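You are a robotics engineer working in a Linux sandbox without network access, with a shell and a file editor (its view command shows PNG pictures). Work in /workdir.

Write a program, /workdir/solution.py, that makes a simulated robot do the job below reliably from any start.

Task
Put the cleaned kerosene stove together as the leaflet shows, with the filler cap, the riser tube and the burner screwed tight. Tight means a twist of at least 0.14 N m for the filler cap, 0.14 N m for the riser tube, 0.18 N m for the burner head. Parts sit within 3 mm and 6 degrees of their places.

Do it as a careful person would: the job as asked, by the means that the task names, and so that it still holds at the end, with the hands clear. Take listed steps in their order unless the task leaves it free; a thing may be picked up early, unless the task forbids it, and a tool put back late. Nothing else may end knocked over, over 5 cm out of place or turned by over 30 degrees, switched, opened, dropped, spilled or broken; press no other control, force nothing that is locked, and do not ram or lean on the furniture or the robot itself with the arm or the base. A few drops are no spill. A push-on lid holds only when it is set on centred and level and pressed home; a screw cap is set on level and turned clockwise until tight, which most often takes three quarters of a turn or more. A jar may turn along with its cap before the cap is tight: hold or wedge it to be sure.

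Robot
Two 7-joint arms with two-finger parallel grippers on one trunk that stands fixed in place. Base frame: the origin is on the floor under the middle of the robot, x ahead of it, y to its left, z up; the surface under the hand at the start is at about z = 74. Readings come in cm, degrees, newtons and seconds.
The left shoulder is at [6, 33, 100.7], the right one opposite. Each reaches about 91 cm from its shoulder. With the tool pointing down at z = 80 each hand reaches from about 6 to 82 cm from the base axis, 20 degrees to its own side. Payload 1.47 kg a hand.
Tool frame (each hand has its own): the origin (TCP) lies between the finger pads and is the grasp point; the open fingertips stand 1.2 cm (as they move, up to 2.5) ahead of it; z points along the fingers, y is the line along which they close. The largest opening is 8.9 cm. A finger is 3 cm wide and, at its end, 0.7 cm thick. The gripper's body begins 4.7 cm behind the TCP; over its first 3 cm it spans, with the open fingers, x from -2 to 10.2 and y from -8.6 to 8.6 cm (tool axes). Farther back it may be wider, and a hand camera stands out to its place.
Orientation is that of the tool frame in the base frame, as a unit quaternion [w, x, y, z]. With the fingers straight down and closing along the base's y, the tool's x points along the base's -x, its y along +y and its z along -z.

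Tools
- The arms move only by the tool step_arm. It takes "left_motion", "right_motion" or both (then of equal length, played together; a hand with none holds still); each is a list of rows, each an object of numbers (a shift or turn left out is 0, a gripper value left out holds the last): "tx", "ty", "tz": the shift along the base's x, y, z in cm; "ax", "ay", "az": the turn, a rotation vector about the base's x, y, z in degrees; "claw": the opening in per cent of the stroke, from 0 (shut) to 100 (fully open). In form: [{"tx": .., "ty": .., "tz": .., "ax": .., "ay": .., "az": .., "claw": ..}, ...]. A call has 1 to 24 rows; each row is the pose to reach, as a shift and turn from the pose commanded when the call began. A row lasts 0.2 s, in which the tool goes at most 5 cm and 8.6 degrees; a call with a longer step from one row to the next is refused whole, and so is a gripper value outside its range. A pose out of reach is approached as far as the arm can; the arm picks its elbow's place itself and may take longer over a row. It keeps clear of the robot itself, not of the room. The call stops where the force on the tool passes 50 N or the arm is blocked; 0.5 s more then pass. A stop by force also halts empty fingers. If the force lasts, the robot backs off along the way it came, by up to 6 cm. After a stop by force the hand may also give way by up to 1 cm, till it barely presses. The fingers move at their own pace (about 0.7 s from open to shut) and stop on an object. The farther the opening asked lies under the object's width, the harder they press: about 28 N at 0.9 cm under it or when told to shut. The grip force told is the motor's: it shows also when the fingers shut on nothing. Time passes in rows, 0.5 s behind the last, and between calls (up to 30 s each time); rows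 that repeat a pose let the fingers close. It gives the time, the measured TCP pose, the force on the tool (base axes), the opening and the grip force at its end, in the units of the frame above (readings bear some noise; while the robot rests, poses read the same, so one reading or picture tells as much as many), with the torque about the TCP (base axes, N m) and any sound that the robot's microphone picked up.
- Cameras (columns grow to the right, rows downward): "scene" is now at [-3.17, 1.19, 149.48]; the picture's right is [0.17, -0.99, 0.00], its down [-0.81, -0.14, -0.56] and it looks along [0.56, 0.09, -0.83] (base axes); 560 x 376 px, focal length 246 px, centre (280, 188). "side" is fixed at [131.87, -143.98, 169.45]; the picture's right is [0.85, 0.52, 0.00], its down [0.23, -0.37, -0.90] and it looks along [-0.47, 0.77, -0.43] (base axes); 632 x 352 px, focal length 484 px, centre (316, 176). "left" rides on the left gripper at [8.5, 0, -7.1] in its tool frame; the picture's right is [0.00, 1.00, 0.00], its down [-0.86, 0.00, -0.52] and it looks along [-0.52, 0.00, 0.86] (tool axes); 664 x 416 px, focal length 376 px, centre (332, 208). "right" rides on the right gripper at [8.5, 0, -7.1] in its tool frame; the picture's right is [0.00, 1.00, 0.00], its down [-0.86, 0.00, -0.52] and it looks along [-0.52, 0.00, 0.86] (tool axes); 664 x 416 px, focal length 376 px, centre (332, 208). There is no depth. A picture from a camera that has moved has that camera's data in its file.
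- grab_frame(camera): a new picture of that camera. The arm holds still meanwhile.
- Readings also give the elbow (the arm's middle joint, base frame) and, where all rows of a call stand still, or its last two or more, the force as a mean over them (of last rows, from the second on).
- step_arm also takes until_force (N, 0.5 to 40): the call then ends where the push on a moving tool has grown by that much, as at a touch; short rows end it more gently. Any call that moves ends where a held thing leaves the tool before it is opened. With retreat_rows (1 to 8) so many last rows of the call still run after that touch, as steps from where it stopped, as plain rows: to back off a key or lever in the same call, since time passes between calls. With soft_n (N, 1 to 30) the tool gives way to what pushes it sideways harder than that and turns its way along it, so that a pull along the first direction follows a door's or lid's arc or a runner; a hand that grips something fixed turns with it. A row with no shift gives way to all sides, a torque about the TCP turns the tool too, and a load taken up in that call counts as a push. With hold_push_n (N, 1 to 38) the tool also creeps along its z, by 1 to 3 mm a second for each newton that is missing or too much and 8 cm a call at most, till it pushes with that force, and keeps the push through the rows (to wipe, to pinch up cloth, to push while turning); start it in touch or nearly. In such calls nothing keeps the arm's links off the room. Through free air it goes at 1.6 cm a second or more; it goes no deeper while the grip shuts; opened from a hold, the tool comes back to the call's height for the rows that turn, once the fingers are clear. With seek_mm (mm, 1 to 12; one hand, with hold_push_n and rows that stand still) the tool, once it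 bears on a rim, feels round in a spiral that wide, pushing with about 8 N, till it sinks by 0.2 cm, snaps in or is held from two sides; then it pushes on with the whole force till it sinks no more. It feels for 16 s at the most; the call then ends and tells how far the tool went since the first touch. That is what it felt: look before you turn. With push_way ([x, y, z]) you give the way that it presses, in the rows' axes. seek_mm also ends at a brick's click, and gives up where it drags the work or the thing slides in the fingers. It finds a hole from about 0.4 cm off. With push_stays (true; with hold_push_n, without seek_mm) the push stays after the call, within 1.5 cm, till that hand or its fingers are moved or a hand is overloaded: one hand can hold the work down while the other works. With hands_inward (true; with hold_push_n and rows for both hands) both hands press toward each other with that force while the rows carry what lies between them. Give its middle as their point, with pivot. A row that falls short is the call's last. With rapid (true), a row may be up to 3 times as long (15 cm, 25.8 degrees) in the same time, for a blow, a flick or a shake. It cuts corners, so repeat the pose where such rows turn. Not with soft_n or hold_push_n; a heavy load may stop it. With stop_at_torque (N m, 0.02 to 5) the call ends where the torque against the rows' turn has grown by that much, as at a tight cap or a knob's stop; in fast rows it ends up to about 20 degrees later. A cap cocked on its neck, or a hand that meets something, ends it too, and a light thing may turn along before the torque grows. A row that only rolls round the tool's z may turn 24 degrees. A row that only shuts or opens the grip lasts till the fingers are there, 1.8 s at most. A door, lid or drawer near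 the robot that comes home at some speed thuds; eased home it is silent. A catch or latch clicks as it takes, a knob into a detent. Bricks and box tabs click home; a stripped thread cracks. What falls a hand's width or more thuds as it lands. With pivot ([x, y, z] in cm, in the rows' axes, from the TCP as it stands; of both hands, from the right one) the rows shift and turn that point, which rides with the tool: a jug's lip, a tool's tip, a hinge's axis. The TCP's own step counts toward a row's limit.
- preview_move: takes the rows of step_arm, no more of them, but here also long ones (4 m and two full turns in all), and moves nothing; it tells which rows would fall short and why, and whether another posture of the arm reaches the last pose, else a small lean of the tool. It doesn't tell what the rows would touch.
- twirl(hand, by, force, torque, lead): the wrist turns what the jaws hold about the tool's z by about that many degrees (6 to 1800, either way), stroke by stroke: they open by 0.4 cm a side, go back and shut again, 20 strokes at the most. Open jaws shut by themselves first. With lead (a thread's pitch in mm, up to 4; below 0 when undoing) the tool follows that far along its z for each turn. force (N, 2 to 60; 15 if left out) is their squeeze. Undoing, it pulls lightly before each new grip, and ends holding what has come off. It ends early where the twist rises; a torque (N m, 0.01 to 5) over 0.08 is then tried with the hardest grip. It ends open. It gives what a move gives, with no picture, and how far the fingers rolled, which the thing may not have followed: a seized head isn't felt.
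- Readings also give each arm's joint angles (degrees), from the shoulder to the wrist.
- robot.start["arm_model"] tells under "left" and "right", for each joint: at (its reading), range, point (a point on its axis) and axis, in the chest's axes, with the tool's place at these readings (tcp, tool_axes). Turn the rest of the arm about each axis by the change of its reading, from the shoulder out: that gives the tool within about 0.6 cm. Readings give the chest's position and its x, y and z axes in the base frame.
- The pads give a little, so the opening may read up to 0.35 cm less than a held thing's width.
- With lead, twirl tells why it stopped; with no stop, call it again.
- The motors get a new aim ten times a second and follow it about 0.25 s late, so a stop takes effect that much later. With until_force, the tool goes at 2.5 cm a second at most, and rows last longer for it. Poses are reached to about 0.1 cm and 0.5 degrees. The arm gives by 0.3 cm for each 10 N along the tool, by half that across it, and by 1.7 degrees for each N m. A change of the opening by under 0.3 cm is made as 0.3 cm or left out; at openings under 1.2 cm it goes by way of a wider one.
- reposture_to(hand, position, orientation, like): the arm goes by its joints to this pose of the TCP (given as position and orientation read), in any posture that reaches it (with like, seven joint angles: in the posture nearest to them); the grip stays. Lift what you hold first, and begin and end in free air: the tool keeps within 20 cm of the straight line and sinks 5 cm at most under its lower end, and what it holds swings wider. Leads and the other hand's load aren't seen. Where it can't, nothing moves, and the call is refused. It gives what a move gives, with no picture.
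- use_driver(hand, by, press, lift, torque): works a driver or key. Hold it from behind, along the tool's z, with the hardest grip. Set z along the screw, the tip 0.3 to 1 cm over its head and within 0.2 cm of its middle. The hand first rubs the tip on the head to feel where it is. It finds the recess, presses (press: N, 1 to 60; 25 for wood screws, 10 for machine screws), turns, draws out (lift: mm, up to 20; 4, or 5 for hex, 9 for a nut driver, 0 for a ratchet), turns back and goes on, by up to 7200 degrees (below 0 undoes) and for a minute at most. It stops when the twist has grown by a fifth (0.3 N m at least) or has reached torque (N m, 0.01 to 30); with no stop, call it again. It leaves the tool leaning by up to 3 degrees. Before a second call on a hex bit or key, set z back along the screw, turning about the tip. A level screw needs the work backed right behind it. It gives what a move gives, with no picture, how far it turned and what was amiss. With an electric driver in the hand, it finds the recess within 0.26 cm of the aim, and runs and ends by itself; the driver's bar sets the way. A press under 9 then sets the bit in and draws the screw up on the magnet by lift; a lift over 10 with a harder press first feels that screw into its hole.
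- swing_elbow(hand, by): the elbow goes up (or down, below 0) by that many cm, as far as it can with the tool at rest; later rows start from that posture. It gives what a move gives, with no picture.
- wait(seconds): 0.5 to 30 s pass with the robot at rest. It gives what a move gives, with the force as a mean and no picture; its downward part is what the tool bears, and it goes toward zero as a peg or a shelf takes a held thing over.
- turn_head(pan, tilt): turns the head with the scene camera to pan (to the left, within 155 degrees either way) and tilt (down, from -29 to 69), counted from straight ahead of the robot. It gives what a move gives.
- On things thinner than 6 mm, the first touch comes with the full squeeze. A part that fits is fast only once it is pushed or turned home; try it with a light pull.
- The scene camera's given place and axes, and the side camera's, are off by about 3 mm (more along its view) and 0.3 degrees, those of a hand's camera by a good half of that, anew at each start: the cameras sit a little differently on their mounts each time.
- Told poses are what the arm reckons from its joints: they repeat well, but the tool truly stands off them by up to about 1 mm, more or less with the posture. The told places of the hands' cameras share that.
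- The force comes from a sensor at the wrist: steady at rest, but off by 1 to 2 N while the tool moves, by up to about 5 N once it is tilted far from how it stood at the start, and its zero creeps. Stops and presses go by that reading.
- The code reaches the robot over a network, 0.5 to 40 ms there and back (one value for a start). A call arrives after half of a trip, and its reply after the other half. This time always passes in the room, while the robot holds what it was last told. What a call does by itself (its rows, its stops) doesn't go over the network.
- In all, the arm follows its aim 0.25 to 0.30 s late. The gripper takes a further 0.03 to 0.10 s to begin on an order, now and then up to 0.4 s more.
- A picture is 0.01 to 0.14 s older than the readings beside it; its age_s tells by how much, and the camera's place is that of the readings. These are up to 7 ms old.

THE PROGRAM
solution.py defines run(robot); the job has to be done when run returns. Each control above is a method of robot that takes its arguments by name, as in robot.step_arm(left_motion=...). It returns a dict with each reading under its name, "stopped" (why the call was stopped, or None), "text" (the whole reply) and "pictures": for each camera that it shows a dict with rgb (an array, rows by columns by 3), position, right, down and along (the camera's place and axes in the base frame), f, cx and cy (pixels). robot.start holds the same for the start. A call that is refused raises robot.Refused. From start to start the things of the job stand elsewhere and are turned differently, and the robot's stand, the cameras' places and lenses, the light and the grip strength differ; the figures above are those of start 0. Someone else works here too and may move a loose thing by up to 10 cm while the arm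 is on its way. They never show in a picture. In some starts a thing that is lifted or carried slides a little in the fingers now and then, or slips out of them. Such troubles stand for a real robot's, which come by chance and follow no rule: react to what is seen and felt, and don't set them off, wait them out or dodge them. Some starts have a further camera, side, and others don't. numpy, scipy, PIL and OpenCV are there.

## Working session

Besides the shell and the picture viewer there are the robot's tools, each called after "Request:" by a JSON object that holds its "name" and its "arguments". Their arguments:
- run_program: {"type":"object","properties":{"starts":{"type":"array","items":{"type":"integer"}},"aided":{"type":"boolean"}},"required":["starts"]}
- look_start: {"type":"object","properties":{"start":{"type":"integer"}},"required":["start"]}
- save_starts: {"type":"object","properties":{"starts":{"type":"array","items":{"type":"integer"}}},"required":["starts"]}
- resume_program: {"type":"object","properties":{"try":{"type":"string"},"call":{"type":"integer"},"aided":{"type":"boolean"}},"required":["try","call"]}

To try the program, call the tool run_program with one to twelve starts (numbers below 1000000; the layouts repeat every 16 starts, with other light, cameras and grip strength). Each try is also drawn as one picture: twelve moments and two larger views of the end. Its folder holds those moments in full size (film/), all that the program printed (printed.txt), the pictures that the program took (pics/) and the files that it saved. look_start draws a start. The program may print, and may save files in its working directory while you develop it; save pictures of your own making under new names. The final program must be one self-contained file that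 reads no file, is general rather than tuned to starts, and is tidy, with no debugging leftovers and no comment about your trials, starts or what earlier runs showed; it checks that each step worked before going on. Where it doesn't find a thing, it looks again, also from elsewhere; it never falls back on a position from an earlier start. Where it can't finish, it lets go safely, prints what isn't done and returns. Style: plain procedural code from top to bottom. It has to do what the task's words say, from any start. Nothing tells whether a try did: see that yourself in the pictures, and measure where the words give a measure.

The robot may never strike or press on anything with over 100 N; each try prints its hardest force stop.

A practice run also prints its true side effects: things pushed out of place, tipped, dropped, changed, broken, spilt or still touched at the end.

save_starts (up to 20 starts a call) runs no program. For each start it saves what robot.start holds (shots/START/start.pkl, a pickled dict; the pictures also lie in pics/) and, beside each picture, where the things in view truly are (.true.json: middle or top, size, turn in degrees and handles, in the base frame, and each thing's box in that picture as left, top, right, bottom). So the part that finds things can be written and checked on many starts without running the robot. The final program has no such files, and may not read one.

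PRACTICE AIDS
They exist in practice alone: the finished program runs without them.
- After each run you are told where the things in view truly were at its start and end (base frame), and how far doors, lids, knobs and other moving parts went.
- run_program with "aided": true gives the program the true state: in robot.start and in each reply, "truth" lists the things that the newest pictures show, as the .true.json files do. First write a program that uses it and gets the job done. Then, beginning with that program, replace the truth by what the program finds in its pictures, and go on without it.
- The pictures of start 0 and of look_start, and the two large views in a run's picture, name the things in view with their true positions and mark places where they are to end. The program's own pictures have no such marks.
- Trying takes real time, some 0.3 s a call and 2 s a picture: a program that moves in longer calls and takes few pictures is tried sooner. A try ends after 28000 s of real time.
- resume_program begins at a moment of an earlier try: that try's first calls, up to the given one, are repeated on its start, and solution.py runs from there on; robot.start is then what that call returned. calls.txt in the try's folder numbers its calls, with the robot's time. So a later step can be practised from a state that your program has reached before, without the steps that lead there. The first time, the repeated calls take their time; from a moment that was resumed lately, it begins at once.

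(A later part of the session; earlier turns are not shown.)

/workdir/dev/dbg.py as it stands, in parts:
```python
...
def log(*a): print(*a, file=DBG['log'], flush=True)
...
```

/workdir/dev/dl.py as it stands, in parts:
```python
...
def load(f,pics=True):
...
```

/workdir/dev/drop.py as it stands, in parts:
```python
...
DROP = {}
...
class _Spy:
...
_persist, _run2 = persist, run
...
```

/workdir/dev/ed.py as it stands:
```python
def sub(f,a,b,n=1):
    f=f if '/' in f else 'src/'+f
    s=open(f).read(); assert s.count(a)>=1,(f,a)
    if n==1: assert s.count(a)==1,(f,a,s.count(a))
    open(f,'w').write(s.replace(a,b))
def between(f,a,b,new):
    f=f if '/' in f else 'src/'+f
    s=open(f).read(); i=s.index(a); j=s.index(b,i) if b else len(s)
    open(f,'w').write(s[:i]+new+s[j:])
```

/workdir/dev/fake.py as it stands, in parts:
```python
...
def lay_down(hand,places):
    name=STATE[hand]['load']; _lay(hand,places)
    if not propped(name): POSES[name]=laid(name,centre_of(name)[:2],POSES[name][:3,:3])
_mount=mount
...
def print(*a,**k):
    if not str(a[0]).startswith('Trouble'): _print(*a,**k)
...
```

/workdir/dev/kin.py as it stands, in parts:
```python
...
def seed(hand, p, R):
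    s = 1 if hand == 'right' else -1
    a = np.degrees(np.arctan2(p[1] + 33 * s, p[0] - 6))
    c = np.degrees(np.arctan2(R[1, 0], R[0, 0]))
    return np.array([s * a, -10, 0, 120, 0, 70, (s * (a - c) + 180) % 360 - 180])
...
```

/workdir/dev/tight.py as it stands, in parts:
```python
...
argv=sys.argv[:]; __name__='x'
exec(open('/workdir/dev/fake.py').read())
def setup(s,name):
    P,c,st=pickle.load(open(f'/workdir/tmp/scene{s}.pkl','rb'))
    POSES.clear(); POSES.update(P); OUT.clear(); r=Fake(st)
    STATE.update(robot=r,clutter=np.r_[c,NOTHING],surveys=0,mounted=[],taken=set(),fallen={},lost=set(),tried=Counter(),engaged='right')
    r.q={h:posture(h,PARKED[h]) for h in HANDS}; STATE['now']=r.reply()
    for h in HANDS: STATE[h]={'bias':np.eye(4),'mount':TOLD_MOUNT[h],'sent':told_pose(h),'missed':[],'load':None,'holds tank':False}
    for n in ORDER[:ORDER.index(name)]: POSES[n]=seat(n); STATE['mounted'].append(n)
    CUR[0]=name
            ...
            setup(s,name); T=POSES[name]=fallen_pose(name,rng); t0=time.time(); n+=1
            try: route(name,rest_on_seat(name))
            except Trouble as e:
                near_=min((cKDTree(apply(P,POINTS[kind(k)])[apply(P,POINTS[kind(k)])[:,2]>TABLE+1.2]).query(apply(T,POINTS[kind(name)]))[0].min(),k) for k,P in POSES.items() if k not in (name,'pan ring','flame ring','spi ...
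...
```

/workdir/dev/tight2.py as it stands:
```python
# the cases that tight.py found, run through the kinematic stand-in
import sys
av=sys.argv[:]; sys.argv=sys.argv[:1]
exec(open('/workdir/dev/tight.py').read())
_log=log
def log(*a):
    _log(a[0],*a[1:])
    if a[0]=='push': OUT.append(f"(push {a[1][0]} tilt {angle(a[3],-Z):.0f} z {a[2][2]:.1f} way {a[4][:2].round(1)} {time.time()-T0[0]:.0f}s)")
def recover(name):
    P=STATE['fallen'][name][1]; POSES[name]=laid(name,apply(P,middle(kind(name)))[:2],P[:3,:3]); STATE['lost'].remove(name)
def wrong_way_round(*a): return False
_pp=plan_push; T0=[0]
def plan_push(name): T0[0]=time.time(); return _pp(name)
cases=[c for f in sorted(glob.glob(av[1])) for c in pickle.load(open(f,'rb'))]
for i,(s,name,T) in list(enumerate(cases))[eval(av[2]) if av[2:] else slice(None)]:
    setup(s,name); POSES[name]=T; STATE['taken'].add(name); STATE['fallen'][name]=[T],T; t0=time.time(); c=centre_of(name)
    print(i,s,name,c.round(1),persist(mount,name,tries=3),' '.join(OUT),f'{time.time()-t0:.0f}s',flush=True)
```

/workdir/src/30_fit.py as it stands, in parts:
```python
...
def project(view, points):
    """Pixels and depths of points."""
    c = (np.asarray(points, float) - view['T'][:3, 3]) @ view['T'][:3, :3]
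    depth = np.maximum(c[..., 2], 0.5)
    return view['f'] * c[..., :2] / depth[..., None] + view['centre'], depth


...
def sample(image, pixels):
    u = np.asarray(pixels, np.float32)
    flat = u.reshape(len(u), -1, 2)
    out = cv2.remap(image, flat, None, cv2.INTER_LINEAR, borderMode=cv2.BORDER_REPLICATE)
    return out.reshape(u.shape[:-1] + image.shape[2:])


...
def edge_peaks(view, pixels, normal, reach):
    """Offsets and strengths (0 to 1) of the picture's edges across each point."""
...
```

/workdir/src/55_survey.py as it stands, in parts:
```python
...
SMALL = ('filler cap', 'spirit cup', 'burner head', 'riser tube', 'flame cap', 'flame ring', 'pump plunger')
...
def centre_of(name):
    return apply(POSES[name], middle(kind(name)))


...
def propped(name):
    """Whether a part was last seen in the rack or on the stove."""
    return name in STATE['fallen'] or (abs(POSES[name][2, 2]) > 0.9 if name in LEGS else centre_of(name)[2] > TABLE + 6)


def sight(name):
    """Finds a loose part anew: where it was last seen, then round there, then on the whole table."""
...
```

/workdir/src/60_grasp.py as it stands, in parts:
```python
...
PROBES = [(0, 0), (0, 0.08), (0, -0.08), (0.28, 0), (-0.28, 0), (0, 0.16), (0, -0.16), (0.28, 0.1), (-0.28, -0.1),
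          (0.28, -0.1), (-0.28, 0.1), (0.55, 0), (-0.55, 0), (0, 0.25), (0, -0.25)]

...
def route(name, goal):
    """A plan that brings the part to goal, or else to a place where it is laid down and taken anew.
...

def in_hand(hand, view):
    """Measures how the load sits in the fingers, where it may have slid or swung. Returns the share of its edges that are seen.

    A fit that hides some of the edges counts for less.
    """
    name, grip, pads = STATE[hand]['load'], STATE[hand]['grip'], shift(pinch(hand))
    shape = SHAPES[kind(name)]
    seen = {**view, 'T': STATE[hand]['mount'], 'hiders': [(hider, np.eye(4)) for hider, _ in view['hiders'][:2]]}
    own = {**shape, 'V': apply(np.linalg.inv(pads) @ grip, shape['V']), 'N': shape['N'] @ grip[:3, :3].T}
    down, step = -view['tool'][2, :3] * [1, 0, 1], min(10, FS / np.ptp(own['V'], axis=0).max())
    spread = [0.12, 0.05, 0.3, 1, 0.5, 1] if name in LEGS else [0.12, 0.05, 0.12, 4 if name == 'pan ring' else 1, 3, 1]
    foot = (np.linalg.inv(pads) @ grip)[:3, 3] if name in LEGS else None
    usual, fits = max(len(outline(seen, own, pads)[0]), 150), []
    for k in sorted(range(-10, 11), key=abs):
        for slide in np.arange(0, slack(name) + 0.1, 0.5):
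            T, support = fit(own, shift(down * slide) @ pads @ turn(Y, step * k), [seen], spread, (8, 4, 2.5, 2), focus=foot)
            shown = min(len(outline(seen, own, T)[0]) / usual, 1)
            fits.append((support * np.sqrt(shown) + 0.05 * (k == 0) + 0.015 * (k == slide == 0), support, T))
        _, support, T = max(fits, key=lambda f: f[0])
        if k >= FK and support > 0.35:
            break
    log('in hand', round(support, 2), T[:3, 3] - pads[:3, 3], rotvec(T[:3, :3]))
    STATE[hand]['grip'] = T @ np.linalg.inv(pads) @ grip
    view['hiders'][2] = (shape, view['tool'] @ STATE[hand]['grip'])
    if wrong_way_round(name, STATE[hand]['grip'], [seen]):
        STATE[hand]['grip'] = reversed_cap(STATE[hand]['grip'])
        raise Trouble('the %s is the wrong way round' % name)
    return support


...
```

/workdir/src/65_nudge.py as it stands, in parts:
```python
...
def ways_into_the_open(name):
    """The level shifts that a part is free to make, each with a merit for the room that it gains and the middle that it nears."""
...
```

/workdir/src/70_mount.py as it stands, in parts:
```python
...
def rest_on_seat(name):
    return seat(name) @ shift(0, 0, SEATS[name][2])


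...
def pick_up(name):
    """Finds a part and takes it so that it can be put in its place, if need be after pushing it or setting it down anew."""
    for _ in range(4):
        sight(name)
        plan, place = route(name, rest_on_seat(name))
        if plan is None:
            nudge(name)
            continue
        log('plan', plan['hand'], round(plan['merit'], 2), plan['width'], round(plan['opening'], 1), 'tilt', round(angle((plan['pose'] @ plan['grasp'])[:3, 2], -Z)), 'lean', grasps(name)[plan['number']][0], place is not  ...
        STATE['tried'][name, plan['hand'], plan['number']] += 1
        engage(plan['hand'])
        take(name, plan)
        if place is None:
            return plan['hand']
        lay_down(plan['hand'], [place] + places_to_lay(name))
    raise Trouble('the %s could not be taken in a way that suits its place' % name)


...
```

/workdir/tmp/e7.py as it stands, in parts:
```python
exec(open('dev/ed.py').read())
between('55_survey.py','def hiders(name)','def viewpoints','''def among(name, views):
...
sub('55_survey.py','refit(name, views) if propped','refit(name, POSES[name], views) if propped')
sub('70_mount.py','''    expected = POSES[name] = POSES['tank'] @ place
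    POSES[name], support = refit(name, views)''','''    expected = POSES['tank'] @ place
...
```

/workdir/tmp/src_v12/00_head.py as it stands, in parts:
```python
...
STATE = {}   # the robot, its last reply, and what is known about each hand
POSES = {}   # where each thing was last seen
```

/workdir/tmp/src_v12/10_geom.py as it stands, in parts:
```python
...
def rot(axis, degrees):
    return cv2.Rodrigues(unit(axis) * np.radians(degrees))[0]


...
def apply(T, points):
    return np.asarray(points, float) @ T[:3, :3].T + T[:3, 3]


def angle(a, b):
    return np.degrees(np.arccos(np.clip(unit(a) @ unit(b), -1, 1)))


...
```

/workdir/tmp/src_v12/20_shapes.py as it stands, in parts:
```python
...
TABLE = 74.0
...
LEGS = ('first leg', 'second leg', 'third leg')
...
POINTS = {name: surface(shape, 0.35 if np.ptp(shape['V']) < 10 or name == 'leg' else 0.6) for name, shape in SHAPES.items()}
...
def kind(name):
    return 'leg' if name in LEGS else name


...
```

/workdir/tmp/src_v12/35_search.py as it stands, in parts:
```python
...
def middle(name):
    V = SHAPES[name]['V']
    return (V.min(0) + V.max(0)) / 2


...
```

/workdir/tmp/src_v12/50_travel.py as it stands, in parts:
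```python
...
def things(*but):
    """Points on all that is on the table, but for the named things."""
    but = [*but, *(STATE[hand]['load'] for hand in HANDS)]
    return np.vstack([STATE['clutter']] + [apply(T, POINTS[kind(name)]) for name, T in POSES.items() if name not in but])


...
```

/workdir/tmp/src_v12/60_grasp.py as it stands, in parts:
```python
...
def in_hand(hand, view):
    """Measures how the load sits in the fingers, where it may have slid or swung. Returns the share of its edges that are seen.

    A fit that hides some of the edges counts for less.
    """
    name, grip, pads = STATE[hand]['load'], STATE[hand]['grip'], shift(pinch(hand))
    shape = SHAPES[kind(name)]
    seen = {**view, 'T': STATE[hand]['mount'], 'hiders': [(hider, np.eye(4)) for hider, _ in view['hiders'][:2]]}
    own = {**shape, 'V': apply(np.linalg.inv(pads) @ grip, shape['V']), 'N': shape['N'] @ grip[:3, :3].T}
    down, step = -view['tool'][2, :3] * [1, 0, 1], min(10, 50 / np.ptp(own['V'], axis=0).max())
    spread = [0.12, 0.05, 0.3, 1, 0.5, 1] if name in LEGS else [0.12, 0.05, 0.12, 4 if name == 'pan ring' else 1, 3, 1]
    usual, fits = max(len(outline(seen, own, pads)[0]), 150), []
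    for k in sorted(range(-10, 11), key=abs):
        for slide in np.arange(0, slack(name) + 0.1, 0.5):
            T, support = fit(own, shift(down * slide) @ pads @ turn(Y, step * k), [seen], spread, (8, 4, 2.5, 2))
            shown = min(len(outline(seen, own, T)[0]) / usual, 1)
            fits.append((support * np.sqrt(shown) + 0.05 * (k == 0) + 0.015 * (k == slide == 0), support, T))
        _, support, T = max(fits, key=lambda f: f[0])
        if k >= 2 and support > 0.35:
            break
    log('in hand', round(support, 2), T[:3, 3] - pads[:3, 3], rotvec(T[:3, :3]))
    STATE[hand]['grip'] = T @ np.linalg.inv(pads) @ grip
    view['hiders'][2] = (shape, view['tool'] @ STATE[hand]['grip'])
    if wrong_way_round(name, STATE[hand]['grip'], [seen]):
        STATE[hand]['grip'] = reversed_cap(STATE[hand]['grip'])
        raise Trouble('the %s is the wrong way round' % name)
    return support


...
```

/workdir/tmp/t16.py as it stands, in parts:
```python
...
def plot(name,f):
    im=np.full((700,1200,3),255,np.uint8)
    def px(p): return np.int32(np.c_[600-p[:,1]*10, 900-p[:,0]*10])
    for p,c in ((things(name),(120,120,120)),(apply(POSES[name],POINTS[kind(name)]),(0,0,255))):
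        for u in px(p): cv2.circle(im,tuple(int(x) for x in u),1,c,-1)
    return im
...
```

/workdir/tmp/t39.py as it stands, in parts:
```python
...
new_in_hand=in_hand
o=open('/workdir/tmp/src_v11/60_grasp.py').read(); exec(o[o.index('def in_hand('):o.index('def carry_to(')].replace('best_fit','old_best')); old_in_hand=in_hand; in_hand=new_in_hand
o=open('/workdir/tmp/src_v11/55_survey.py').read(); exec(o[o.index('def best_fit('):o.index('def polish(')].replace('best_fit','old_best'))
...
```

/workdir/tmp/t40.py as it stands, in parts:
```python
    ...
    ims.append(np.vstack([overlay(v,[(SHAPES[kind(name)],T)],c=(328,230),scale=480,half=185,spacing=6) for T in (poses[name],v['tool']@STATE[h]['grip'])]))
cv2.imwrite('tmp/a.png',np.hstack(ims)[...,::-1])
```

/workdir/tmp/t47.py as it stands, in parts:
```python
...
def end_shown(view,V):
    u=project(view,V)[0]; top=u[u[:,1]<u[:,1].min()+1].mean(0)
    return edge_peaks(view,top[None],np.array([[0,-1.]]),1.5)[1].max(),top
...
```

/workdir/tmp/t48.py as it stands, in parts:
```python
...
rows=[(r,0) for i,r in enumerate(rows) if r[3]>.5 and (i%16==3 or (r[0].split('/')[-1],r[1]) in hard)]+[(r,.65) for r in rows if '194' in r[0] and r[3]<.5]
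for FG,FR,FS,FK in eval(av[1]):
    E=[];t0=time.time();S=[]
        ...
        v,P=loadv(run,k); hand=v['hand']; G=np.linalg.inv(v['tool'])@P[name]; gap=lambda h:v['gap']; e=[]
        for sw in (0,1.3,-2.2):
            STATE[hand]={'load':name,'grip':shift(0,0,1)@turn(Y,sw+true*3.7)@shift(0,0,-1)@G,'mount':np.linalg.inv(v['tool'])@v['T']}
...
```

```bash
cd /workdir && export OMP_NUM_THREADS=1 && cp tmp/src_v12/30_fit.py src/30_fit.py && python3 - <<'E'
exec(open('dev/ed.py').read())
sub('60_grasp.py',"""    foot = (np.linalg.inv(pads) @ grip)[:3, 3] if name in LEGS else None
""","")
sub('60_grasp.py',", focus=foot)",")")
sub('60_grasp.py',"min(10, FS / np.ptp(own['V']","min(10, 50 / np.ptp(own['V']")
sub('60_grasp.py',"if k >= FK and support","if k >= 2 and support")
sub('60_grasp.py',"""            fits.append((support * np.sqrt(shown) + 0.05 * (k == 0) + 0.015 * (k == slide == 0), support, T))
""","""            foot = end_shown(seen, apply(T, own['V'])) if name in LEGS else 0
            fits.append((support * np.sqrt(shown) + FG * foot + 0.05 * (k == 0) + 0.015 * (k == slide == 0), support, T))
""")
sub('60_grasp.py',"""def in_hand(hand, view):""",'''def end_shown(view, points):
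    """How clearly the picture shows an edge where the points end toward its top."""
    pixels = project(view, points)[0]
    end = pixels[pixels[:, 1] < pixels[:, 1].min() + 1].mean(0)
    return edge_peaks(view, end[None], np.array([[0, -1.0]]), 2.5)[1].max()


def in_hand(hand, view):''')
sub('60_grasp.py',"    A fit that hides some of the edges counts for less.","    A fit that hides some of the edges counts for less, and one that meets the small end of a leg's foot for more.")
sub('60_grasp.py',"(0.55, 0), (-0.55, 0), (0, 0.25), (0, -0.25)]","(0.55, 0), (-0.55, 0), (0, 0.25), (0, -0.25),\n          (0.55, 0.1), (-0.55, -0.1), (0.55, -0.1), (-0.55, 0.1)]")
sub('tmp/t48.py',"for FG,FR,FS,FK in","FR=FS=FK=0\nfor FG in")
sub('tmp/t48.py',"(0,1.3,-2.2)","(0,2.6,-2.2)")
E
(timeout 570 python3 tmp/t48.py "[0,0.06]" > tmp/o1.txt 2>&1 &) ; timeout 570 python3 tmp/t48.py "[0.09,0.13]"; sleep 5; cat tmp/o1.txt
```

```text
0.09 0 0 0 n 31 off>.15 [ 0 19 12] off>.3 [ 0 18 10] min support 0.37 0.5s [('1_start0', '90', [-0.04, 0.66, 0.07]), ('1_start7', '69', [-0.03, 0.49, 0.03]), ('_start11', '108', [-0.02, 0.56, 0.12]), ('_start27', '422', [0.01, -0.01, -0.69]), ('_start17', '516', [0.0, -0.02, -0.67]), ('_start22', '477', [-0.03, -0.04, -0.68]), ('_start41', '446', [-0.0, 0.63, 0.03]), ('_start49', '733', [-0.02, 0.76, -0.4]), ('_start49', '797', [0.0, 0.53, 0.06]), ('_start48', '183', [0.01, 0.61, 0.11]), ('_start52', '71', [0.05, 0.71, -0.64]), ('start126', '501', [0.0, 0.55, 0.08]), ('start129', '605', [-0.02, 0.7, 0.1]), ('start133', '397', [0.0, 0.53, 0.06]), ('start143', '558', [0.01, 0.59, 0.07]), ('start189', '557', [-0.0, 0.56, 0.06]), ('start190', '479', [0.02, 0.55, 0.06]), ('start192', '454', [0.0, -0.02, -0.66]), ('start193', '450', [-0.0, 0.68, 0.05]), ('start194',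 '431', [0.02, 0.67, 0.06]), ('start194', '569', [0.04, 0.56, -0.64]), ('start194', '435', [0.05, -0.19, -0.6]), ('start194', '470', [0.07, 0.68, 0.17]), ('start194', '509', [-0.01, -0.04, -0.53]), ('start194', '513', [-0.09, -0.14, -0.63])]
0.13 0 0 0 n 31 off>.15 [ 0 19 10] off>.3 [ 0 18  7] min support 0.37 0.5s [('1_start0', '90', [-0.04, 0.66, 0.07]), ('1_start7', '69', [-0.03, 0.49, 0.03]), ('_start11', '108', [-0.02, 0.56, 0.12]), ('_start27', '422', [0.01, -0.01, -0.69]), ('_start17', '516', [0.0, -0.02, -0.67]), ('_start41', '446', [-0.0, 0.63, 0.03]), ('_start49', '733', [-0.02, 0.76, -0.4]), ('_start49', '797', [0.0, 0.53, 0.06]), ('_start48', '183', [0.01, 0.61, 0.11]), ('_start52', '71', [0.05, 0.71, -0.64]), ('start126', '501', [0.0, 0.55, 0.08]), ('start129', '605', [-0.02, 0.7, 0.1]), ('start133', '397', [0.0, 0.53, 0.06]), ('start143', '558', [0.01, 0.59, 0.07]), ('start189', '557', [-0.0, 0.56, 0.06]), ('start190', '479', [0.02, 0.55, 0.06]), ('start192', '454', [0.0, -0.02, -0.66]), ('start193', '450', [-0.0, 0.68, 0.05]), ('start194', '431', [0.02, 0.67, 0.06]), ('start194', '569', [0.04, 0.56, 0.08]), ('start194', '435', [0.05, -0.19, -0.6]), ('start194', '470', [0.07, 0.68, 0.17]), ('start194', '513', [-0.09, -0.14, -0.63])]
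0 0 0 0 n 31 off>.15 [ 1 22 27] off>.3 [ 1 20 27] min support 0.37 0.5s [('1_start0', '90', [-0.04, 0.66, -0.62]), ('1_start7', '69', [-0.03, 0.49, -0.66]), ('_start11', '108', [-0.02, 0.56, -0.63]), ('2_start7', '76', [0.0, -0.01, -0.61]), ('_start27', '422', [0.01, -0.86, -0.69]), ('_start17', '516', [0.0, -0.88, -0.67]), ('_start22', '477', [-0.03, -0.04, -0.68]), ('_start41', '446', [-0.0, 0.63, -0.7]), ('_start49', '733', [-0.02, 0.76, -0.53]), ('_start49', '797', [0.0, 0.53, -0.63]), ('_start48', '183', [0.01, 0.61, 0.11]), ('_start52', '71', [0.05, 0.71, -0.64]), ('_start53', '243', [-0.02, -0.03, -0.66]), ('start116', '461', [-0.02, -0.03, -0.63]), ('start122', '460', [-0.0, -0.03, -0.6]), ('start126', '501', [0.0, 0.55, 0.08]), ('start129', '605', [-0.02, 0.7, -0.57]), ('start133', '397', [0.0, 0.53, -0.6]), ('start143', '558', [0.01, 0.59, 0.07]), ('start174', '430', [-0.01, -0.02, -0.59]), ('start189', '557', [-0.0, 0.56, -0.62]), ('start190', '479', [0.02, 0.55, 0.06]), ('start192', '454', [0.0, -0.84, -0.66]), ('start193', '450', [-0.0, 0.68, -0.59]), ('start194', '431', [0.02, -0.0, -0.56]), ('start194', '569', [0.04, -0.8, -0.64]), ('start194', '435', [-0.8, -0.19, -0.6]), ('start194', '470', [0.07, 0.68, -0.5]), ('start194', '474', [-0.12, -0.23, -0.61]), ('start194', '509', [-0.01, -0.04, -0.53]), ('start194', '513', [-0.09, -0.14, -0.63])]
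0.06 0 0 0 n 31 off>.15 [ 0 21 16] off>.3 [ 0 20 14] min support 0.37 0.5s [('1_start0', '90', [-0.04, 0.66, 0.07]), ('1_start7', '69', [-0.03, 0.49, -0.66]), ('_start11', '108', [-0.02, 0.56, -0.63]), ('_start27', '422', [0.01, -0.86, -0.69]), ('_start17', '516', [0.0, -0.88, -0.67]), ('_start22', '477', [-0.03, -0.04, -0.68]), ('_start41', '446', [-0.0, 0.63, -0.7]), ('_start49', '733', [-0.02, 0.76, -0.4]), ('_start49', '797', [0.0, 0.53, 0.06]), ('_start48', '183', [0.01, 0.61, 0.11]), ('_start52', '71', [0.05, 0.71, -0.64]), ('start126', '501', [0.0, 0.55, 0.08]), ('start129', '605', [-0.02, 0.7, 0.1]), ('start133', '397', [0.0, 0.53, 0.06]), ('start143', '558', [0.01, 0.59, 0.07]), ('start189', '557', [-0.0, 0.56, 0.06]), ('start190', '479', [0.02, 0.55, 0.06]), ('start192', '454', [0.0, -0.02, -0.66]), ('start193', '450', [-0.0, 0.68, 0.05]), ('start194', '431', [0.02, 0.67, 0.06]), ('start194', '569', [0.04, 0.56, -0.64]), ('start194', '435', [0.05, -0.19, -0.6]), ('start194', '470', [0.07, 0.68, 0.17]), ('start194', '474', [-0.12, -0.14, -0.61]), ('start194', '509', [-0.01, -0.04, -0.53]), ('start194', '513', [-0.09, -0.14, -0.63])]
```

```bash
cd /workdir && export OMP_NUM_THREADS=1 && python3 - <<'E'
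exec(open('dev/ed.py').read())
sub('60_grasp.py','''    """How clearly the picture shows an edge where the points end toward its top."""''','''    """How clearly the picture shows an edge where the points end toward its top, and none short of that."""''')
sub('60_grasp.py',"""    return edge_peaks(view, end[None], np.array([[0, -1.0]]), 2.5)[1].max()
""","""    there, before = (edge_peaks(view, end + [[0, back]], np.array([[0, -1.0]]), reach)[1].max() for back, reach in ((0, 2.5), (13, 9)))
    return there - before
""")
E
(timeout 570 python3 tmp/t48.py "[0.08]" > tmp/o1.txt 2>&1 &) ; timeout 570 python3 tmp/t48.py "[0.13]"; sleep 5; cat tmp/o1.txt
```

```text
0.13 0 0 0 n 31 off>.15 [ 0  3 11] off>.3 [0 2 8] min support 0.37 0.5s [('_start27', '422', [0.01, -0.01, -0.69]), ('_start17', '516', [0.0, -0.02, -0.67]), ('_start22', '477', [-0.03, -0.04, -0.68]), ('_start49', '733', [-0.02, 0.76, -0.4]), ('_start52', '71', [0.05, 0.71, -0.64]), ('start192', '454', [0.0, -0.02, -0.66]), ('start194', '435', [0.05, -0.19, -0.6]), ('start194', '513', [-0.09, -0.14, -0.63])]
0.08 0 0 0 n 31 off>.15 [ 0  5 13] off>.3 [ 0  4 11] min support 0.37 0.5s [('_start11', '108', [-0.02, -0.05, -0.63]), ('_start27', '422', [0.01, -0.01, -0.69]), ('_start17', '516', [0.0, -0.88, -0.67]), ('_start22', '477', [-0.03, -0.04, -0.68]), ('_start49', '733', [-0.02, 0.76, -0.4]), ('_start52', '71', [0.05, 0.71, -0.64]), ('start192', '454', [0.0, -0.02, -0.66]), ('start194', '569', [0.04, -0.8, -0.64]), ('start194', '435', [0.05, -0.19, -0.6]), ('start194', '509', [-0.01, -0.04, -0.53]), ('start194', '513', [-0.09, -0.14, -0.63])]
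```

```bash
cd /workdir && export OMP_NUM_THREADS=1 && python3 - <<'E'
exec(open('dev/ed.py').read())
sub('60_grasp.py',"for k in sorted(range(-10, 11), key=abs):","for k in sorted(np.r_[-10:11, -1.5:2] if name in LEGS else range(-10, 11), key=abs):")
E
(timeout 570 python3 tmp/t48.py "[0.1]" > tmp/o1.txt 2>&1 &) ; timeout 570 python3 tmp/t48.py "[0.13]"; sleep 5; cat tmp/o1.txt
```

```text
0.13 0 0 0 n 31 off>.15 [ 1  5 11] off>.3 [0 2 8] min support 0.37 0.9s [('_start27', '422', [0.01, -0.01, -0.69]), ('_start17', '516', [0.0, -0.02, -0.67]), ('_start22', '477', [-0.03, -0.04, -0.68]), ('_start49', '733', [-0.02, 0.76, -0.4]), ('_start52', '71', [0.05, 0.71, -0.64]), ('start192', '454', [0.0, -0.02, -0.66]), ('start194', '435', [0.05, 0.2, -0.6]), ('start194', '513', [-0.09, -0.14, -0.63])]
0.1 0 0 0 n 31 off>.15 [ 1  5 13] off>.3 [ 0  2 10] min support 0.37 0.9s [('_start11', '108', [-0.02, -0.05, -0.63]), ('_start27', '422', [0.01, -0.01, -0.69]), ('_start17', '516', [0.0, -0.02, -0.67]), ('_start22', '477', [-0.03, -0.04, -0.68]), ('_start49', '733', [-0.02, 0.76, -0.4]), ('_start52', '71', [0.05, 0.71, -0.64]), ('start192', '454', [0.0, -0.02, -0.66]), ('start194', '569', [0.04, -0.01, -0.64]), ('start194', '435', [0.05, 0.2, -0.6]), ('start194', '513', [-0.09, -0.14, -0.63])]
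```

```bash
cd /workdir && python3 - <<'E'
exec(open('dev/ed.py').read())
sub('60_grasp.py',"for k in sorted(np.r_[-10:11, -1.5:2] if name in LEGS else range(-10, 11), key=abs):","for k in sorted(range(-10, 11), key=abs):")
sub('60_grasp.py',"FG * foot","0.13 * foot")
E
sed -n "392,432p" runs/038_start187/log.txt | cut -c1-130; echo ....; sed -n "498,535p" runs/038_start187/log.txt | cut -c1-130; echo ....;  sed -n "762,810p" runs/038_start195/log.txt | cut -c1-200
```

```text
296 step l  p[34.35 10.17 96.37] f[ 0.6 -0.6 -0.5] m[0.   0.11 0.07] g5.33/23 
297 step l {'until_force': 7} p[34.35 10.23 91.07] f[ 0.4 -0.4 -0.4] m[-0.02  0.08  0.04] g5.33/23 stopped in row 16 (left hand): 
  lowered 0.28
298 step l {'hold_push_n': 9, 'seek_mm': 4} p[33.9  10.01 90.34] f[ 0.1 -6.5  7.2] m[0.1  0.08 0.02] g5.27/23 
     TEXT ["left joints allow a turn about the tool's z of: [140.0, -210.0]", 'the left tool went since the first touch: [-0.44, -
seek [ 0.39 -0.23 -0.45]
299 step l  p[33.9  10.   90.34] f[ 0.4 -0.7  0.8] m[0.01 0.09 0.06] g6.19/0 
300 step l  p[31.94  7.23 93.17] f[ 0.2 -0.6  0.4] m[0.03 0.05 0.01] g6.19/0 
== checkpoint put burner head call 300 t 600.7 08:17:34
turning 0.81 left 60 180 [28.97  1.13 79.16] [ 0.38  0.67 -0.64] 1.2
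301 step l  p[31.93  7.25 99.16] f[ 0.3 -0.5  0.4] m[0.02 0.06 0.03] g6.19/0 
302 repo l  p[ 24.09  51.87 111.87] f[ 0.3 -0.7  0.5] m[0.11 0.06 0.01] g6.19/0 
303 repo r  p[ 25.62 -27.06 101.18] f[ 0.  -0.2 -0.4] m[0.02 0.   0.  ] g8.87/0 
304 repo r  p[27.13 -2.17 82.39] f[ 0.2  0.8 -0.3] m[-0.04  0.   -0.01] g8.87/0 
305 step r  p[27.14 -2.17 82.38] f[ 0.2  0.8 -0.4] m[-0.04  0.   -0.02] g5.20/0 
306 look right
  seen tank 0.13 [34.77 11.21 79.51] tilt 0.0 -179.7
307 step r  p[27.1  -2.23 92.4 ] f[ 0.2  0.9 -0.6] m[-0.02  0.   -0.02] g5.20/0 
308 repo r  p[ 38.23  16.98 102.61] f[-0.2  0.  -0.5] m[ 0.01 -0.03  0.  ] g5.20/0 
309 step r  p[ 38.11  17.04 102.68] f[-0.1 -0.1 -0.4] m[ 0.02 -0.01  0.01] g8.87/0 
310 look right
311 repo r  p[ 40.68   7.96 102.48] f[ 0.   0.  -0.3] m[0.01 0.   0.01] g8.87/0 
312 look right
  seen tank 0.5 [34.3  10.69 79.39] tilt 0.0 -179.4
TROUBLE the stove has been moved
turning 0.78 left 46 180 [28.56  0.58 79.04] [ 0.37  0.67 -0.64] 1.2
313 repo r  p[31.29 -2.8  84.58] f[ 0.1  0.6 -0.3] m[-0.04  0.   -0.02] g8.87/0 
314 step r  p[31.28 -2.8  84.59] f[ 0.2  0.7 -0.3] m[-0.04  0.01 -0.01] g5.20/0 
315 step r  p[26.75 -2.86 82.34] f[ 0.2  1.  -0.2] m[-0.08  0.01 -0.03] g5.20/0 
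316 look right
  seen tank 0.62 [34.27 10.63 79.24] tilt 0.0 -179.4
317 step r  p[27.49 -1.4  80.88] f[ 0.4  0.8 -0.3] m[-0.06  0.02  0.  ] g3.01/0 
318 step r {'until_force': 4} p[28.64  0.59 78.96] f[-0.1  0.8 -0.3] m[-0.06 -0.02 -0.05] g3.01/0 
319 step r  p[28.63  0.58 78.96] f[-0.1 -0.1  0.5] m[-0.02  0.02  0.01] g1.24/23 
320 repo l  p[34.3  10.43 97.92] f[ 0.3 -0.6  0.6] m[0.09 0.07 0.  ] g6.19/0 
321 look left
322 repo l  p[34.3  10.5  97.92] f[ 0.2 -0.6  0.4] m[0.08 0.04 0.01] g6.19/0 
323 look left
  seen tank 0.49 [34.23 10.77 79.39] tilt 0.0 -179.4
CHECK burner head 0.66 [-0.06  0.01  0.45] 0.3
324 step l  p[34.29 10.74 94.49] f[ 0.2 -0.6  0.7] m[0.08 0.04 0.01] g5.08/0 
....
== checkpoint done burner head call 378 t 746.6 08:22:40
379 repo r  p[ 40.16 -14.37  87.29] f[-0.3  0.  -0.2] m[ 0.   -0.03  0.01] g8.87/0 
380 look right
381 repo r  p[38.8  -9.33 87.34] f[-0.2 -0.4 -0.4] m[ 0.06 -0.03  0.  ] g8.87/0 
382 look right
  seen flame ring 0.65 [ 36.91 -12.51  75.73] tilt 0.1 
plan left 0.84 4.98 7.0 tilt 0 lean 0 False
383 repo r  p[ 24.1  -52.   112.09] f[-0.1  0.1 -0.4] m[-0.02  0.    0.  ] g8.87/0 
384 repo l  p[ 30.56  19.73 101.22] f[ 0.  -0.3  0.6] m[0.04 0.01 0.  ] g5.08/0 
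385 repo l  p[ 37.01 -12.58  82.53] f[ 0.  -0.7  0.4] m[ 0.1   0.02 -0.01] g5.08/0 
386 step l  p[ 37.02 -12.58  82.58] f[ 0.2 -0.4  0.4] m[0.05 0.04 0.  ] g7.96/0 
387 look left
  last look 0.51 [-0.11  0.19 -0.18] 0.6
388 step l  p[ 36.9  -12.29  80.89] f[-0.1 -0.5  0.5] m[0.08 0.   0.  ] g6.97/0 
389 step l {'until_force': 4} p[ 36.94 -12.38  77.32] f[-0.2 -0.3  0.6] m[ 0.05 -0.02  0.01] g6.97/0 
390 step l  p[ 36.94 -12.37  77.35] f[-0.1 -0.3  0.5] m[0.05 0.   0.  ] g3.96/0 
took flame ring True 3.96 4.98 [-0.02 -0.01  0.02]
391 step l  p[ 36.94 -12.37  77.36] f[-0.2 -0.5  0.4] m[ 0.08 -0.02  0.  ] g6.97/0 
392 step l  p[ 36.9  -12.34  82.39] f[ 0.  -0.3  0.4] m[ 0.05  0.   -0.01] g6.97/0 
TROUBLE the fingers missed the flame ring
393 repo l  p[ 38.81 -15.72  87.22] f[-0.1 -0.5  0.3] m[ 0.07 -0.02 -0.01] g6.97/0 
394 step l  p[ 38.81 -15.72  87.21] f[-0.5 -0.4  0.2] m[ 0.06 -0.06 -0.01] g8.87/0 
395 look left
396 repo l  p[ 40.13 -10.76  87.19] f[ 0.  -0.3  0.5] m[0.06 0.   0.  ] g8.87/0 
397 look left
  seen flame ring 0.77 [ 28.64 -12.21  75.71] tilt 0.1 
398 repo l  p[ 31.88 -10.46  87.21] f[-0.1 -0.2  0.7] m[0.05 0.01 0.  ] g8.87/0 
399 look left
400 repo l  p[ 30.68 -15.38  87.23] f[-0.1 -0.4  0.5] m[0.05 0.   0.  ] g8.87/0 
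401 look left
  seen flame ring 0.71 [ 28.58 -12.28  75.75] tilt 0.2 
plan right 0.69 4.98 7.0 tilt 0 lean 0 False
402 repo l  p[ 27.32  18.29 103.61] f[ 0.1 -0.6  0.6] m[0.11 0.02 0.  ] g8.87/0 
403 repo l  p[ 24.05  51.98 111.94] f[ 0.3 -0.5  0.5] m[0.08 0.06 0.  ] g8.87/0 
404 repo r  p[ 28.63 -12.27  82.64] f[-0.3  0.  -0.2] m[ 0.   -0.03  0.01] g8.87/0 
405 step r  p[ 28.63 -12.28  82.64] f[-0.3 -0.2 -0.2] m[ 0.03 -0.04  0.01] g7.99/0 
406 look right
  last look 0.58 [-0.04 -0.16 -0.26] 0.3
....
573 step r {'until_force': 4} p[ 49.42 -18.17  78.22] f[ 1.5 -0.4  0.9] m[0.06 0.24 0.01] g4.69/0 
574 step r  p[ 49.41 -18.17  78.24] f[ 0.2 -0.6  3.3] m[0.1  0.23 0.01] g2.84/22 
took pan ring True 2.84 2.7 [ 0.01 -0.04 -0.02]
575 step r  p[ 49.37 -18.21  84.24] f[ 1.4 -0.4 -0.6] m[0.09 0.34 0.  ] g2.84/22 
576 step r  p[ 49.34 -18.18  99.25] f[ 1.3 -0.2 -0.7] m[0.06 0.31 0.  ] g2.84/22 
577 repo r  p[ 49.71   2.57 103.07] f[ 1.2 -0.4 -0.6] m[-0.05  0.23  0.  ] g2.84/22 
578 look right
in hand 0.55 [ 0.03 -0.07 -0.01] [-0.06 -0.09 -0.32]
579 repo r  p[ 43.97   9.12 102.95] f[ 1.5 -0.3 -0.6] m[0.03 0.34 0.01] g2.84/22 
580 look right
in hand 0.53 [-0.01 -0.   -0.  ] [ 0.01 -0.01 -0.1 ]
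  seen tank 0.5 [51.39  9.82 79.28] tilt 0.0 93.8
581 step r  p[ 43.95   9.1  102.95] f[ 1.5  0.2 -0.8] m[-0.03  0.34  0.  ] g2.84/23 
582 step r {'until_force': 7} p[43.98  9.14 96.13] f[ 1.4 -0.5  5.6] m[ 0.03  0.16 -0.01] g2.79/22 
  lowered 0.34
583 step r {'hold_push_n': 9, 'seek_mm': 4} p[44.1   9.1  96.02] f[ 1.6 -0.5  8.3] m[0.16 0.2  0.  ] g2.79/22 
     TEXT ["right joints allow a turn about the tool's z of: [230.0, -130.0]", 'the right tool went since the first touch: [0.12, -0.04, -0.08]']
seek [-0.04 -0.2   0.24]
584 step r {'until_force': 7} p[44.2   9.11 96.04] f[ 1.6 -0.4 11.9] m[ 0.22  0.15 -0.01] g2.79/22 
  lowered 0.23
585 step r  p[43.99  8.87 98.56] f[ 1.3 -0.5 -0.8] m[0.05 0.32 0.  ] g2.79/21 
TROUBLE the pan ring did not go in
586 step r  p[ 43.98   8.95 101.52] f[ 1.5 -0.4 -0.6] m[ 0.05  0.35 -0.01] g2.79/22 
587 repo r  p[ 49.92   2.63 102.74] f[ 0.8  0.3 -0.4] m[-0.1   0.17  0.01] g2.79/22 
588 look right
in hand 0.57 [-0.03 -0.03  0.17] [-0.7   0.31  0.39]
589 repo r  p[ 43.98   8.73 102.97] f[ 1.5 -0.6 -0.7] m[ 0.07  0.34 -0.01] g2.79/22 
590 look right
in hand 0.55 [-0.    0.    0.02] [ 0.03 -0.09 -0.01]
  seen tank 0.49 [51.34  9.86 79.29] tilt 0.0 93.9
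591 step r  p[ 43.95   8.83 102.94] f[ 1.4 -0.5 -0.7] m[0.04 0.33 0.  ] g2.79/22 
592 step r {'until_force': 7} p[44.01  8.79 96.09] f[ 1.4 -0.3  3.3] m[0.07 0.24 0.  ] g2.79/22 
  lowered 0.05
593 step r  p[43.99  8.79 95.92] f[ 1.3 -0.5  1. ] m[0.07 0.21 0.  ] g3.63/0 
594 step r  p[ 44.09   8.82 100.91] f[ 1.3 -0.5  0.9] m[0.08 0.2  0.  ] g3.63/0 
== checkpoint put pan ring call 594 t 1171.4 08:33:59
595 repo r  p[ 23.94 -52.01 111.92] f[ 1.4 -0.4  1.1] m[0.06 0.21 0.01] g3.63/0 
596 repo l  p[ 51.37   2.31 114.01] f[ 0.5  0.3 -0.1] m[-0.05  0.11  0.02] g8.84/0 
597 look left
598 repo l  p[ 56.96   9.94 119.83] f[0.4 0.1 0.1] m[-0.03  0.09  0.01] g8.84/0 
599 look left
  seen tank 0.55 [51.4   9.91 79.48] tilt 0.0 94.0
CHECK pan ring 0.66 [-0.01  0.01  0.05] 0.7
== checkpoint done pan ring call 599 t 1182.0 08:34:14
600 repo l  p[ 23.91  51.88 112.07] f[0.7 0.5 0. ] m[-0.07  0.14  0.02] g8.84/0 
```

```bash
cd /workdir && export OMP_NUM_THREADS=1 && ls tmp/tight_*; (nohup python3 dev/tight.py "list(range(5,16))" 1 1 > tmp/tight1.txt 2>&1 &) ; timeout 575 python3 dev/tight2.py 'tmp/tight_1_0.pkl'
```

```text
tmp/tight_0_196.pkl
tmp/tight_1_0.pkl
0 0 pump plunger [62.5 25.5 75.2] None (push l tilt 21 z 77.4 way [ 1.  -5.9] 1s) [pump pl l m0.04 w2.38 t16 L90] 27s
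1 0 first leg [39.6 34.4 75. ] None (push l tilt 40 z 78.0 way [-5.6  2.1] 2s) (push l tilt 28 z 77.9 way [1.  5.9] 1s) [first l l m-0.71 w0.98 t0 L90] 34s
2 1 riser tube [ 37.1 -11.3  75.3] the riser tube could not be taken in a way that suits its place (push l tilt 14 z 77.9 way [-4.6  3.9] 0s) [riser t l m0.27 w4.69 t15 L90 VIA] [riser t l m0.2 w2.64 t0 L90 VIA] [riser t l m0.15 w2.64 t0 L90 VIA] 
   !! the riser tube could not be taken in a way that suits its place [riser t r m0.15 w4.69 t0 L90 VIA] [riser t r m0.13 w2.64 t0 L90 VIA] [riser t r m-0.06 w2.64 t0 L90 VIA] [riser t l m-0.05 w4.69 t0 L90 VIA] 
   !! the riser tube could not be taken in a way that suits its place [riser t l m-0.1 w2.64 t0 L90 VIA] [riser t l m-0.15 w2.64 t0 L90 VIA] [riser t r m-0.15 w4.69 t0 L90 VIA] [riser t r m-0.17 w2.64 t0 L90 VIA] 
   !! the riser tube could not be taken in a way that suits its place 458s
3 1 riser tube [ 44.4 -11.4  76.1] None (push r tilt 43 z 78.4 way [ 5.6 -2.1] 7s) [riser t r m0.07 w2.64 t35 L55] <r180> 46s
```

```bash
cd /workdir && export OMP_NUM_THREADS=1 && python3 - <<'E'
exec(open('dev/ed.py').read())
sub('dev/fake.py',"    if not propped(name): POSES","    if name not in LEGS or POSES[name][2,2]<.9: POSES")
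E
timeout 575 python3 dev/tight2.py 'tmp/tight_1_0.pkl' "slice(2,None)"
```

```text
2 1 riser tube [ 37.1 -11.3  75.3] there is no way to take the riser tube 
   !! there is no way to take the riser tube 
   !! there is no way to take the riser tube 
   !! there is no way to take the riser tube 99s
3 1 riser tube [ 44.4 -11.4  76.1] None (push l tilt 35 z 78.6 way [6. 0.] 2s) <r180> 43s
4 1 flame ring [43.8 -9.5 74.9] None (push r tilt 58 z 77.2 way [-6.  0.] 3s) 46s
5 1 first leg [66.8 29.5 75. ] None (push l tilt 14 z 77.8 way [-4.6 -3.9] 1s) (push l tilt 16 z 77.8 way [-1.5 -2.6] 2s) (push l tilt 14 z 77.9 way [-3.  -5.2] 1s) [first l r m-0.56 w0.98 t0 L90] 36s
6 2 filler cap [ 44.  -24.5  76.2] None (push l tilt 6 z 77.8 way [ 1.  -5.9] 1s) <l180> 39s
7 2 riser tube [35.9  7.  75.3] None (push l tilt 50 z 77.5 way [ 1.  -5.9] 5s) [riser t l m0.4 w4.69 t15 L90 VIA] <l180> (q4 166 riser ) 73s
8 2 second leg [47.1 23.5 75. ] None (push l tilt 0 z 77.6 way [ 2.8 -1. ] 1s) [second  l m0.28 w0.98 t0 L90 VIA] [second  l m-0.36 w0.98 t0 L90] 31s
9 3 filler cap [54.7  0.3 74.8] there is no way to take the filler cap 
   !! there is no way to take the filler cap 
   !! there is no way to take the filler cap 
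   !! there is no way to take the filler cap 80s
10 4 riser tube [30.3  2.1 75.2] None (push l tilt 6 z 76.7 way [6. 0.] 1s) [riser t r m-0.09 w2.64 t44 L55] <l180> 39s
```

```bash
cd /workdir && export OMP_NUM_THREADS=1 && cat > tmp/t49.py <<'E'
import sys
av=sys.argv[:]; sys.argv=sys.argv[:1]
exec(open('/workdir/dev/tight.py').read())
import matplotlib; matplotlib.use('Agg'); import matplotlib.pyplot as plt
cases=[c for f in sorted(glob.glob(av[1])) for c in pickle.load(open(f,'rb'))]; ks=eval(av[2])
fig,ax=plt.subplots(1,len(ks),figsize=(6*len(ks),6),squeeze=False)
for a,i in zip(ax[0],ks):
    s,name,T=cases[i]; setup(s,name); POSES[name]=T; c=centre_of(name); p=things(name); p=p[np.argsort(p[:,2])]
    a.scatter(p[:,0],p[:,1],c=p[:,2],s=6,vmin=74,vmax=90); q=apply(T,POINTS[kind(name)]); a.scatter(q[:,0],q[:,1],c='r',s=3)
    W=ways_into_the_open(name); print(len(W))
    for m,w in W: a.plot([c[0],c[0]+w[0]],[c[1],c[1]+w[1]],'k',lw=.6)
    a.set_xlim(c[0]-18,c[0]+18); a.set_ylim(c[1]-18,c[1]+18)
plt.tight_layout(); plt.savefig('tmp/a.png',dpi=70)
E
python3 tmp/t49.py tmp/tight_1_0.pkl "[2,9]"; cat tmp/tight1.txt
```

```text
layout 5 0
layout 6 10
layout 7 20
layout 8 30
layout 9 40
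layout 10 50
layout 11 60
layout 12 70
layout 13 80Traceback (most recent call last):
  File "/workdir/tmp/t49.py", line 4, in <module>
    import matplotlib; matplotlib.use('Agg'); import matplotlib.pyplot as plt
    ^^^^^^^^^^^^^^^^^
ModuleNotFoundError: No module named 'matplotlib'
```

```bash
cd /workdir && export OMP_NUM_THREADS=1 && pkill -f dev/tight.py; python3 - <<'E'
exec(open('dev/ed.py').read())
sub('dev/tight.py',"            try: route(name,rest_on_seat(name))\n","            try:\n                if route(name,rest_on_seat(name))[0] is None: raise Trouble\n")
E
(nohup python3 dev/tight.py "list(range(5,16))" 1 2 > tmp/tight1.txt 2>&1 &)
cat > tmp/t49.py <<'E'
import sys
av=sys.argv[:]; sys.argv=sys.argv[:1]
exec(open('/workdir/dev/tight.py').read())
cases=[c for f in sorted(glob.glob(av[1])) for c in pickle.load(open(f,'rb'))]; ks=eval(av[2]); ims=[]
for i in ks:
    s,name,T=cases[i]; setup(s,name); POSES[name]=T; c=centre_of(name); p=things(name); p=p[np.argsort(p[:,2])]
    im=np.full((432,432,3),255,np.uint8); px=lambda q:(int(216+12*(q[0]-c[0])),int(216-12*(q[1]-c[1])))
    col=cv2.applyColorMap(np.uint8(np.clip((p[:,2]-74)/16*255,0,255))[None],cv2.COLORMAP_VIRIDIS)[0]
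    for q,k in zip(p,col): cv2.circle(im,px(q),3,k.tolist(),-1)
    for q in apply(T,POINTS[kind(name)]): cv2.circle(im,px(q),1,(0,0,255),-1)
    W=ways_into_the_open(name); print(len(W))
    for m,w in W: cv2.line(im,px(c),px(c+w),(255,0,255))
    ims.append(im)
cv2.imwrite('tmp/a.png',np.hstack(ims))
E
python3 tmp/t49.py tmp/tight_1_0.pkl "[2,9]"
```

```text
16
14
```

View /workdir/tmp/a.png

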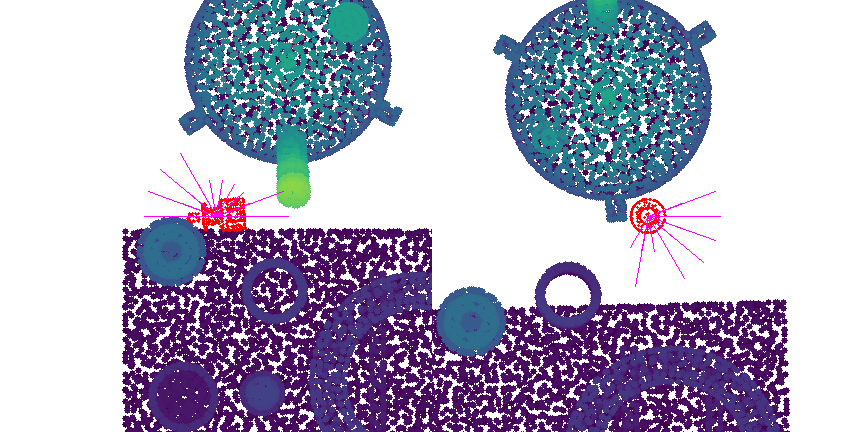

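```bash
cd /workdir && python3 - <<'E'
exec(open('dev/ed.py').read())
sub('70_mount.py',"""    for _ in range(4):
        sight(name)""","""    for _ in range(6):
        sight(name)""")
E
cat > dev/push.py <<'E'
# ---- development only (after dbg.py, drop.py): pushes parts toward the tank or the rack, to try the way out
PUSH = {}; INTO = [False]
_route4, _ways4, _nudge4 = route, ways_into_the_open, nudge
def route(name, goal):
    found = _route4(name, goal); INTO[0] = False
    if found[0] is None: PUSH[name] = 0; log('TIGHT', name, centre_of(name))
    elif PUSH.get(name) and (name not in LEGS or name in STATE['fallen'] and abs(POSES[name][2, 2]) < 0.5):
        PUSH[name] -= 1; INTO[0] = True; return None, None
    return found
def ways_into_the_open(name):
    if not INTO[0]: return _ways4(name)
    points, others = apply(POSES[name], POINTS[kind(name)][::4]), things(name)
    tree = cKDTree(others[others[:, 2] > points[:, 2].min() + 0.4]); high = cKDTree(others[others[:, 2] > TABLE + 3.5])
    ways = [rot(Z, a) @ X * length for a in range(0, 360, 20) for length in (2, 4, 6, 8)]
    return [(-3 * high.query(points + w)[0].min(), w) for w in ways if all(tree.query(points + w * s)[0].min() > 0.5 for s in np.linspace(0.3, 1, 8))]
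def nudge(name):
    log('NUDGE', name, 'into' if INTO[0] else 'OUT', centre_of(name), round(angle(POSES[name][:3, 2], Z)))
    try: _nudge4(name)
    except Trouble:
        if INTO[0]: PUSH[name] = 0
        raise
    log('   expected', apply(STATE['fallen'][name][1], middle(kind(name))))
def run(robot):
    random.seed(str(robot.start['left_position']) + str(robot.start['pictures']['left']['rgb'].sum()))
    for name in random.sample(SMALL, 3): PUSH[name] = 2; DROP[name] = random.choice(['carry', 'hover', 'carry', None])
    name = random.choice(LEGS[:2]); PUSH[name] = 1; DROP[name] = 'carry'
    log('DROPS', DROP, PUSH)
    _run2(_Spy(robot))
E
dev/build.sh dbg.py drop.py push.py; pkill -f dev/tight.py; cat tmp/tight1.txt
```

```text
layout 5 0
```

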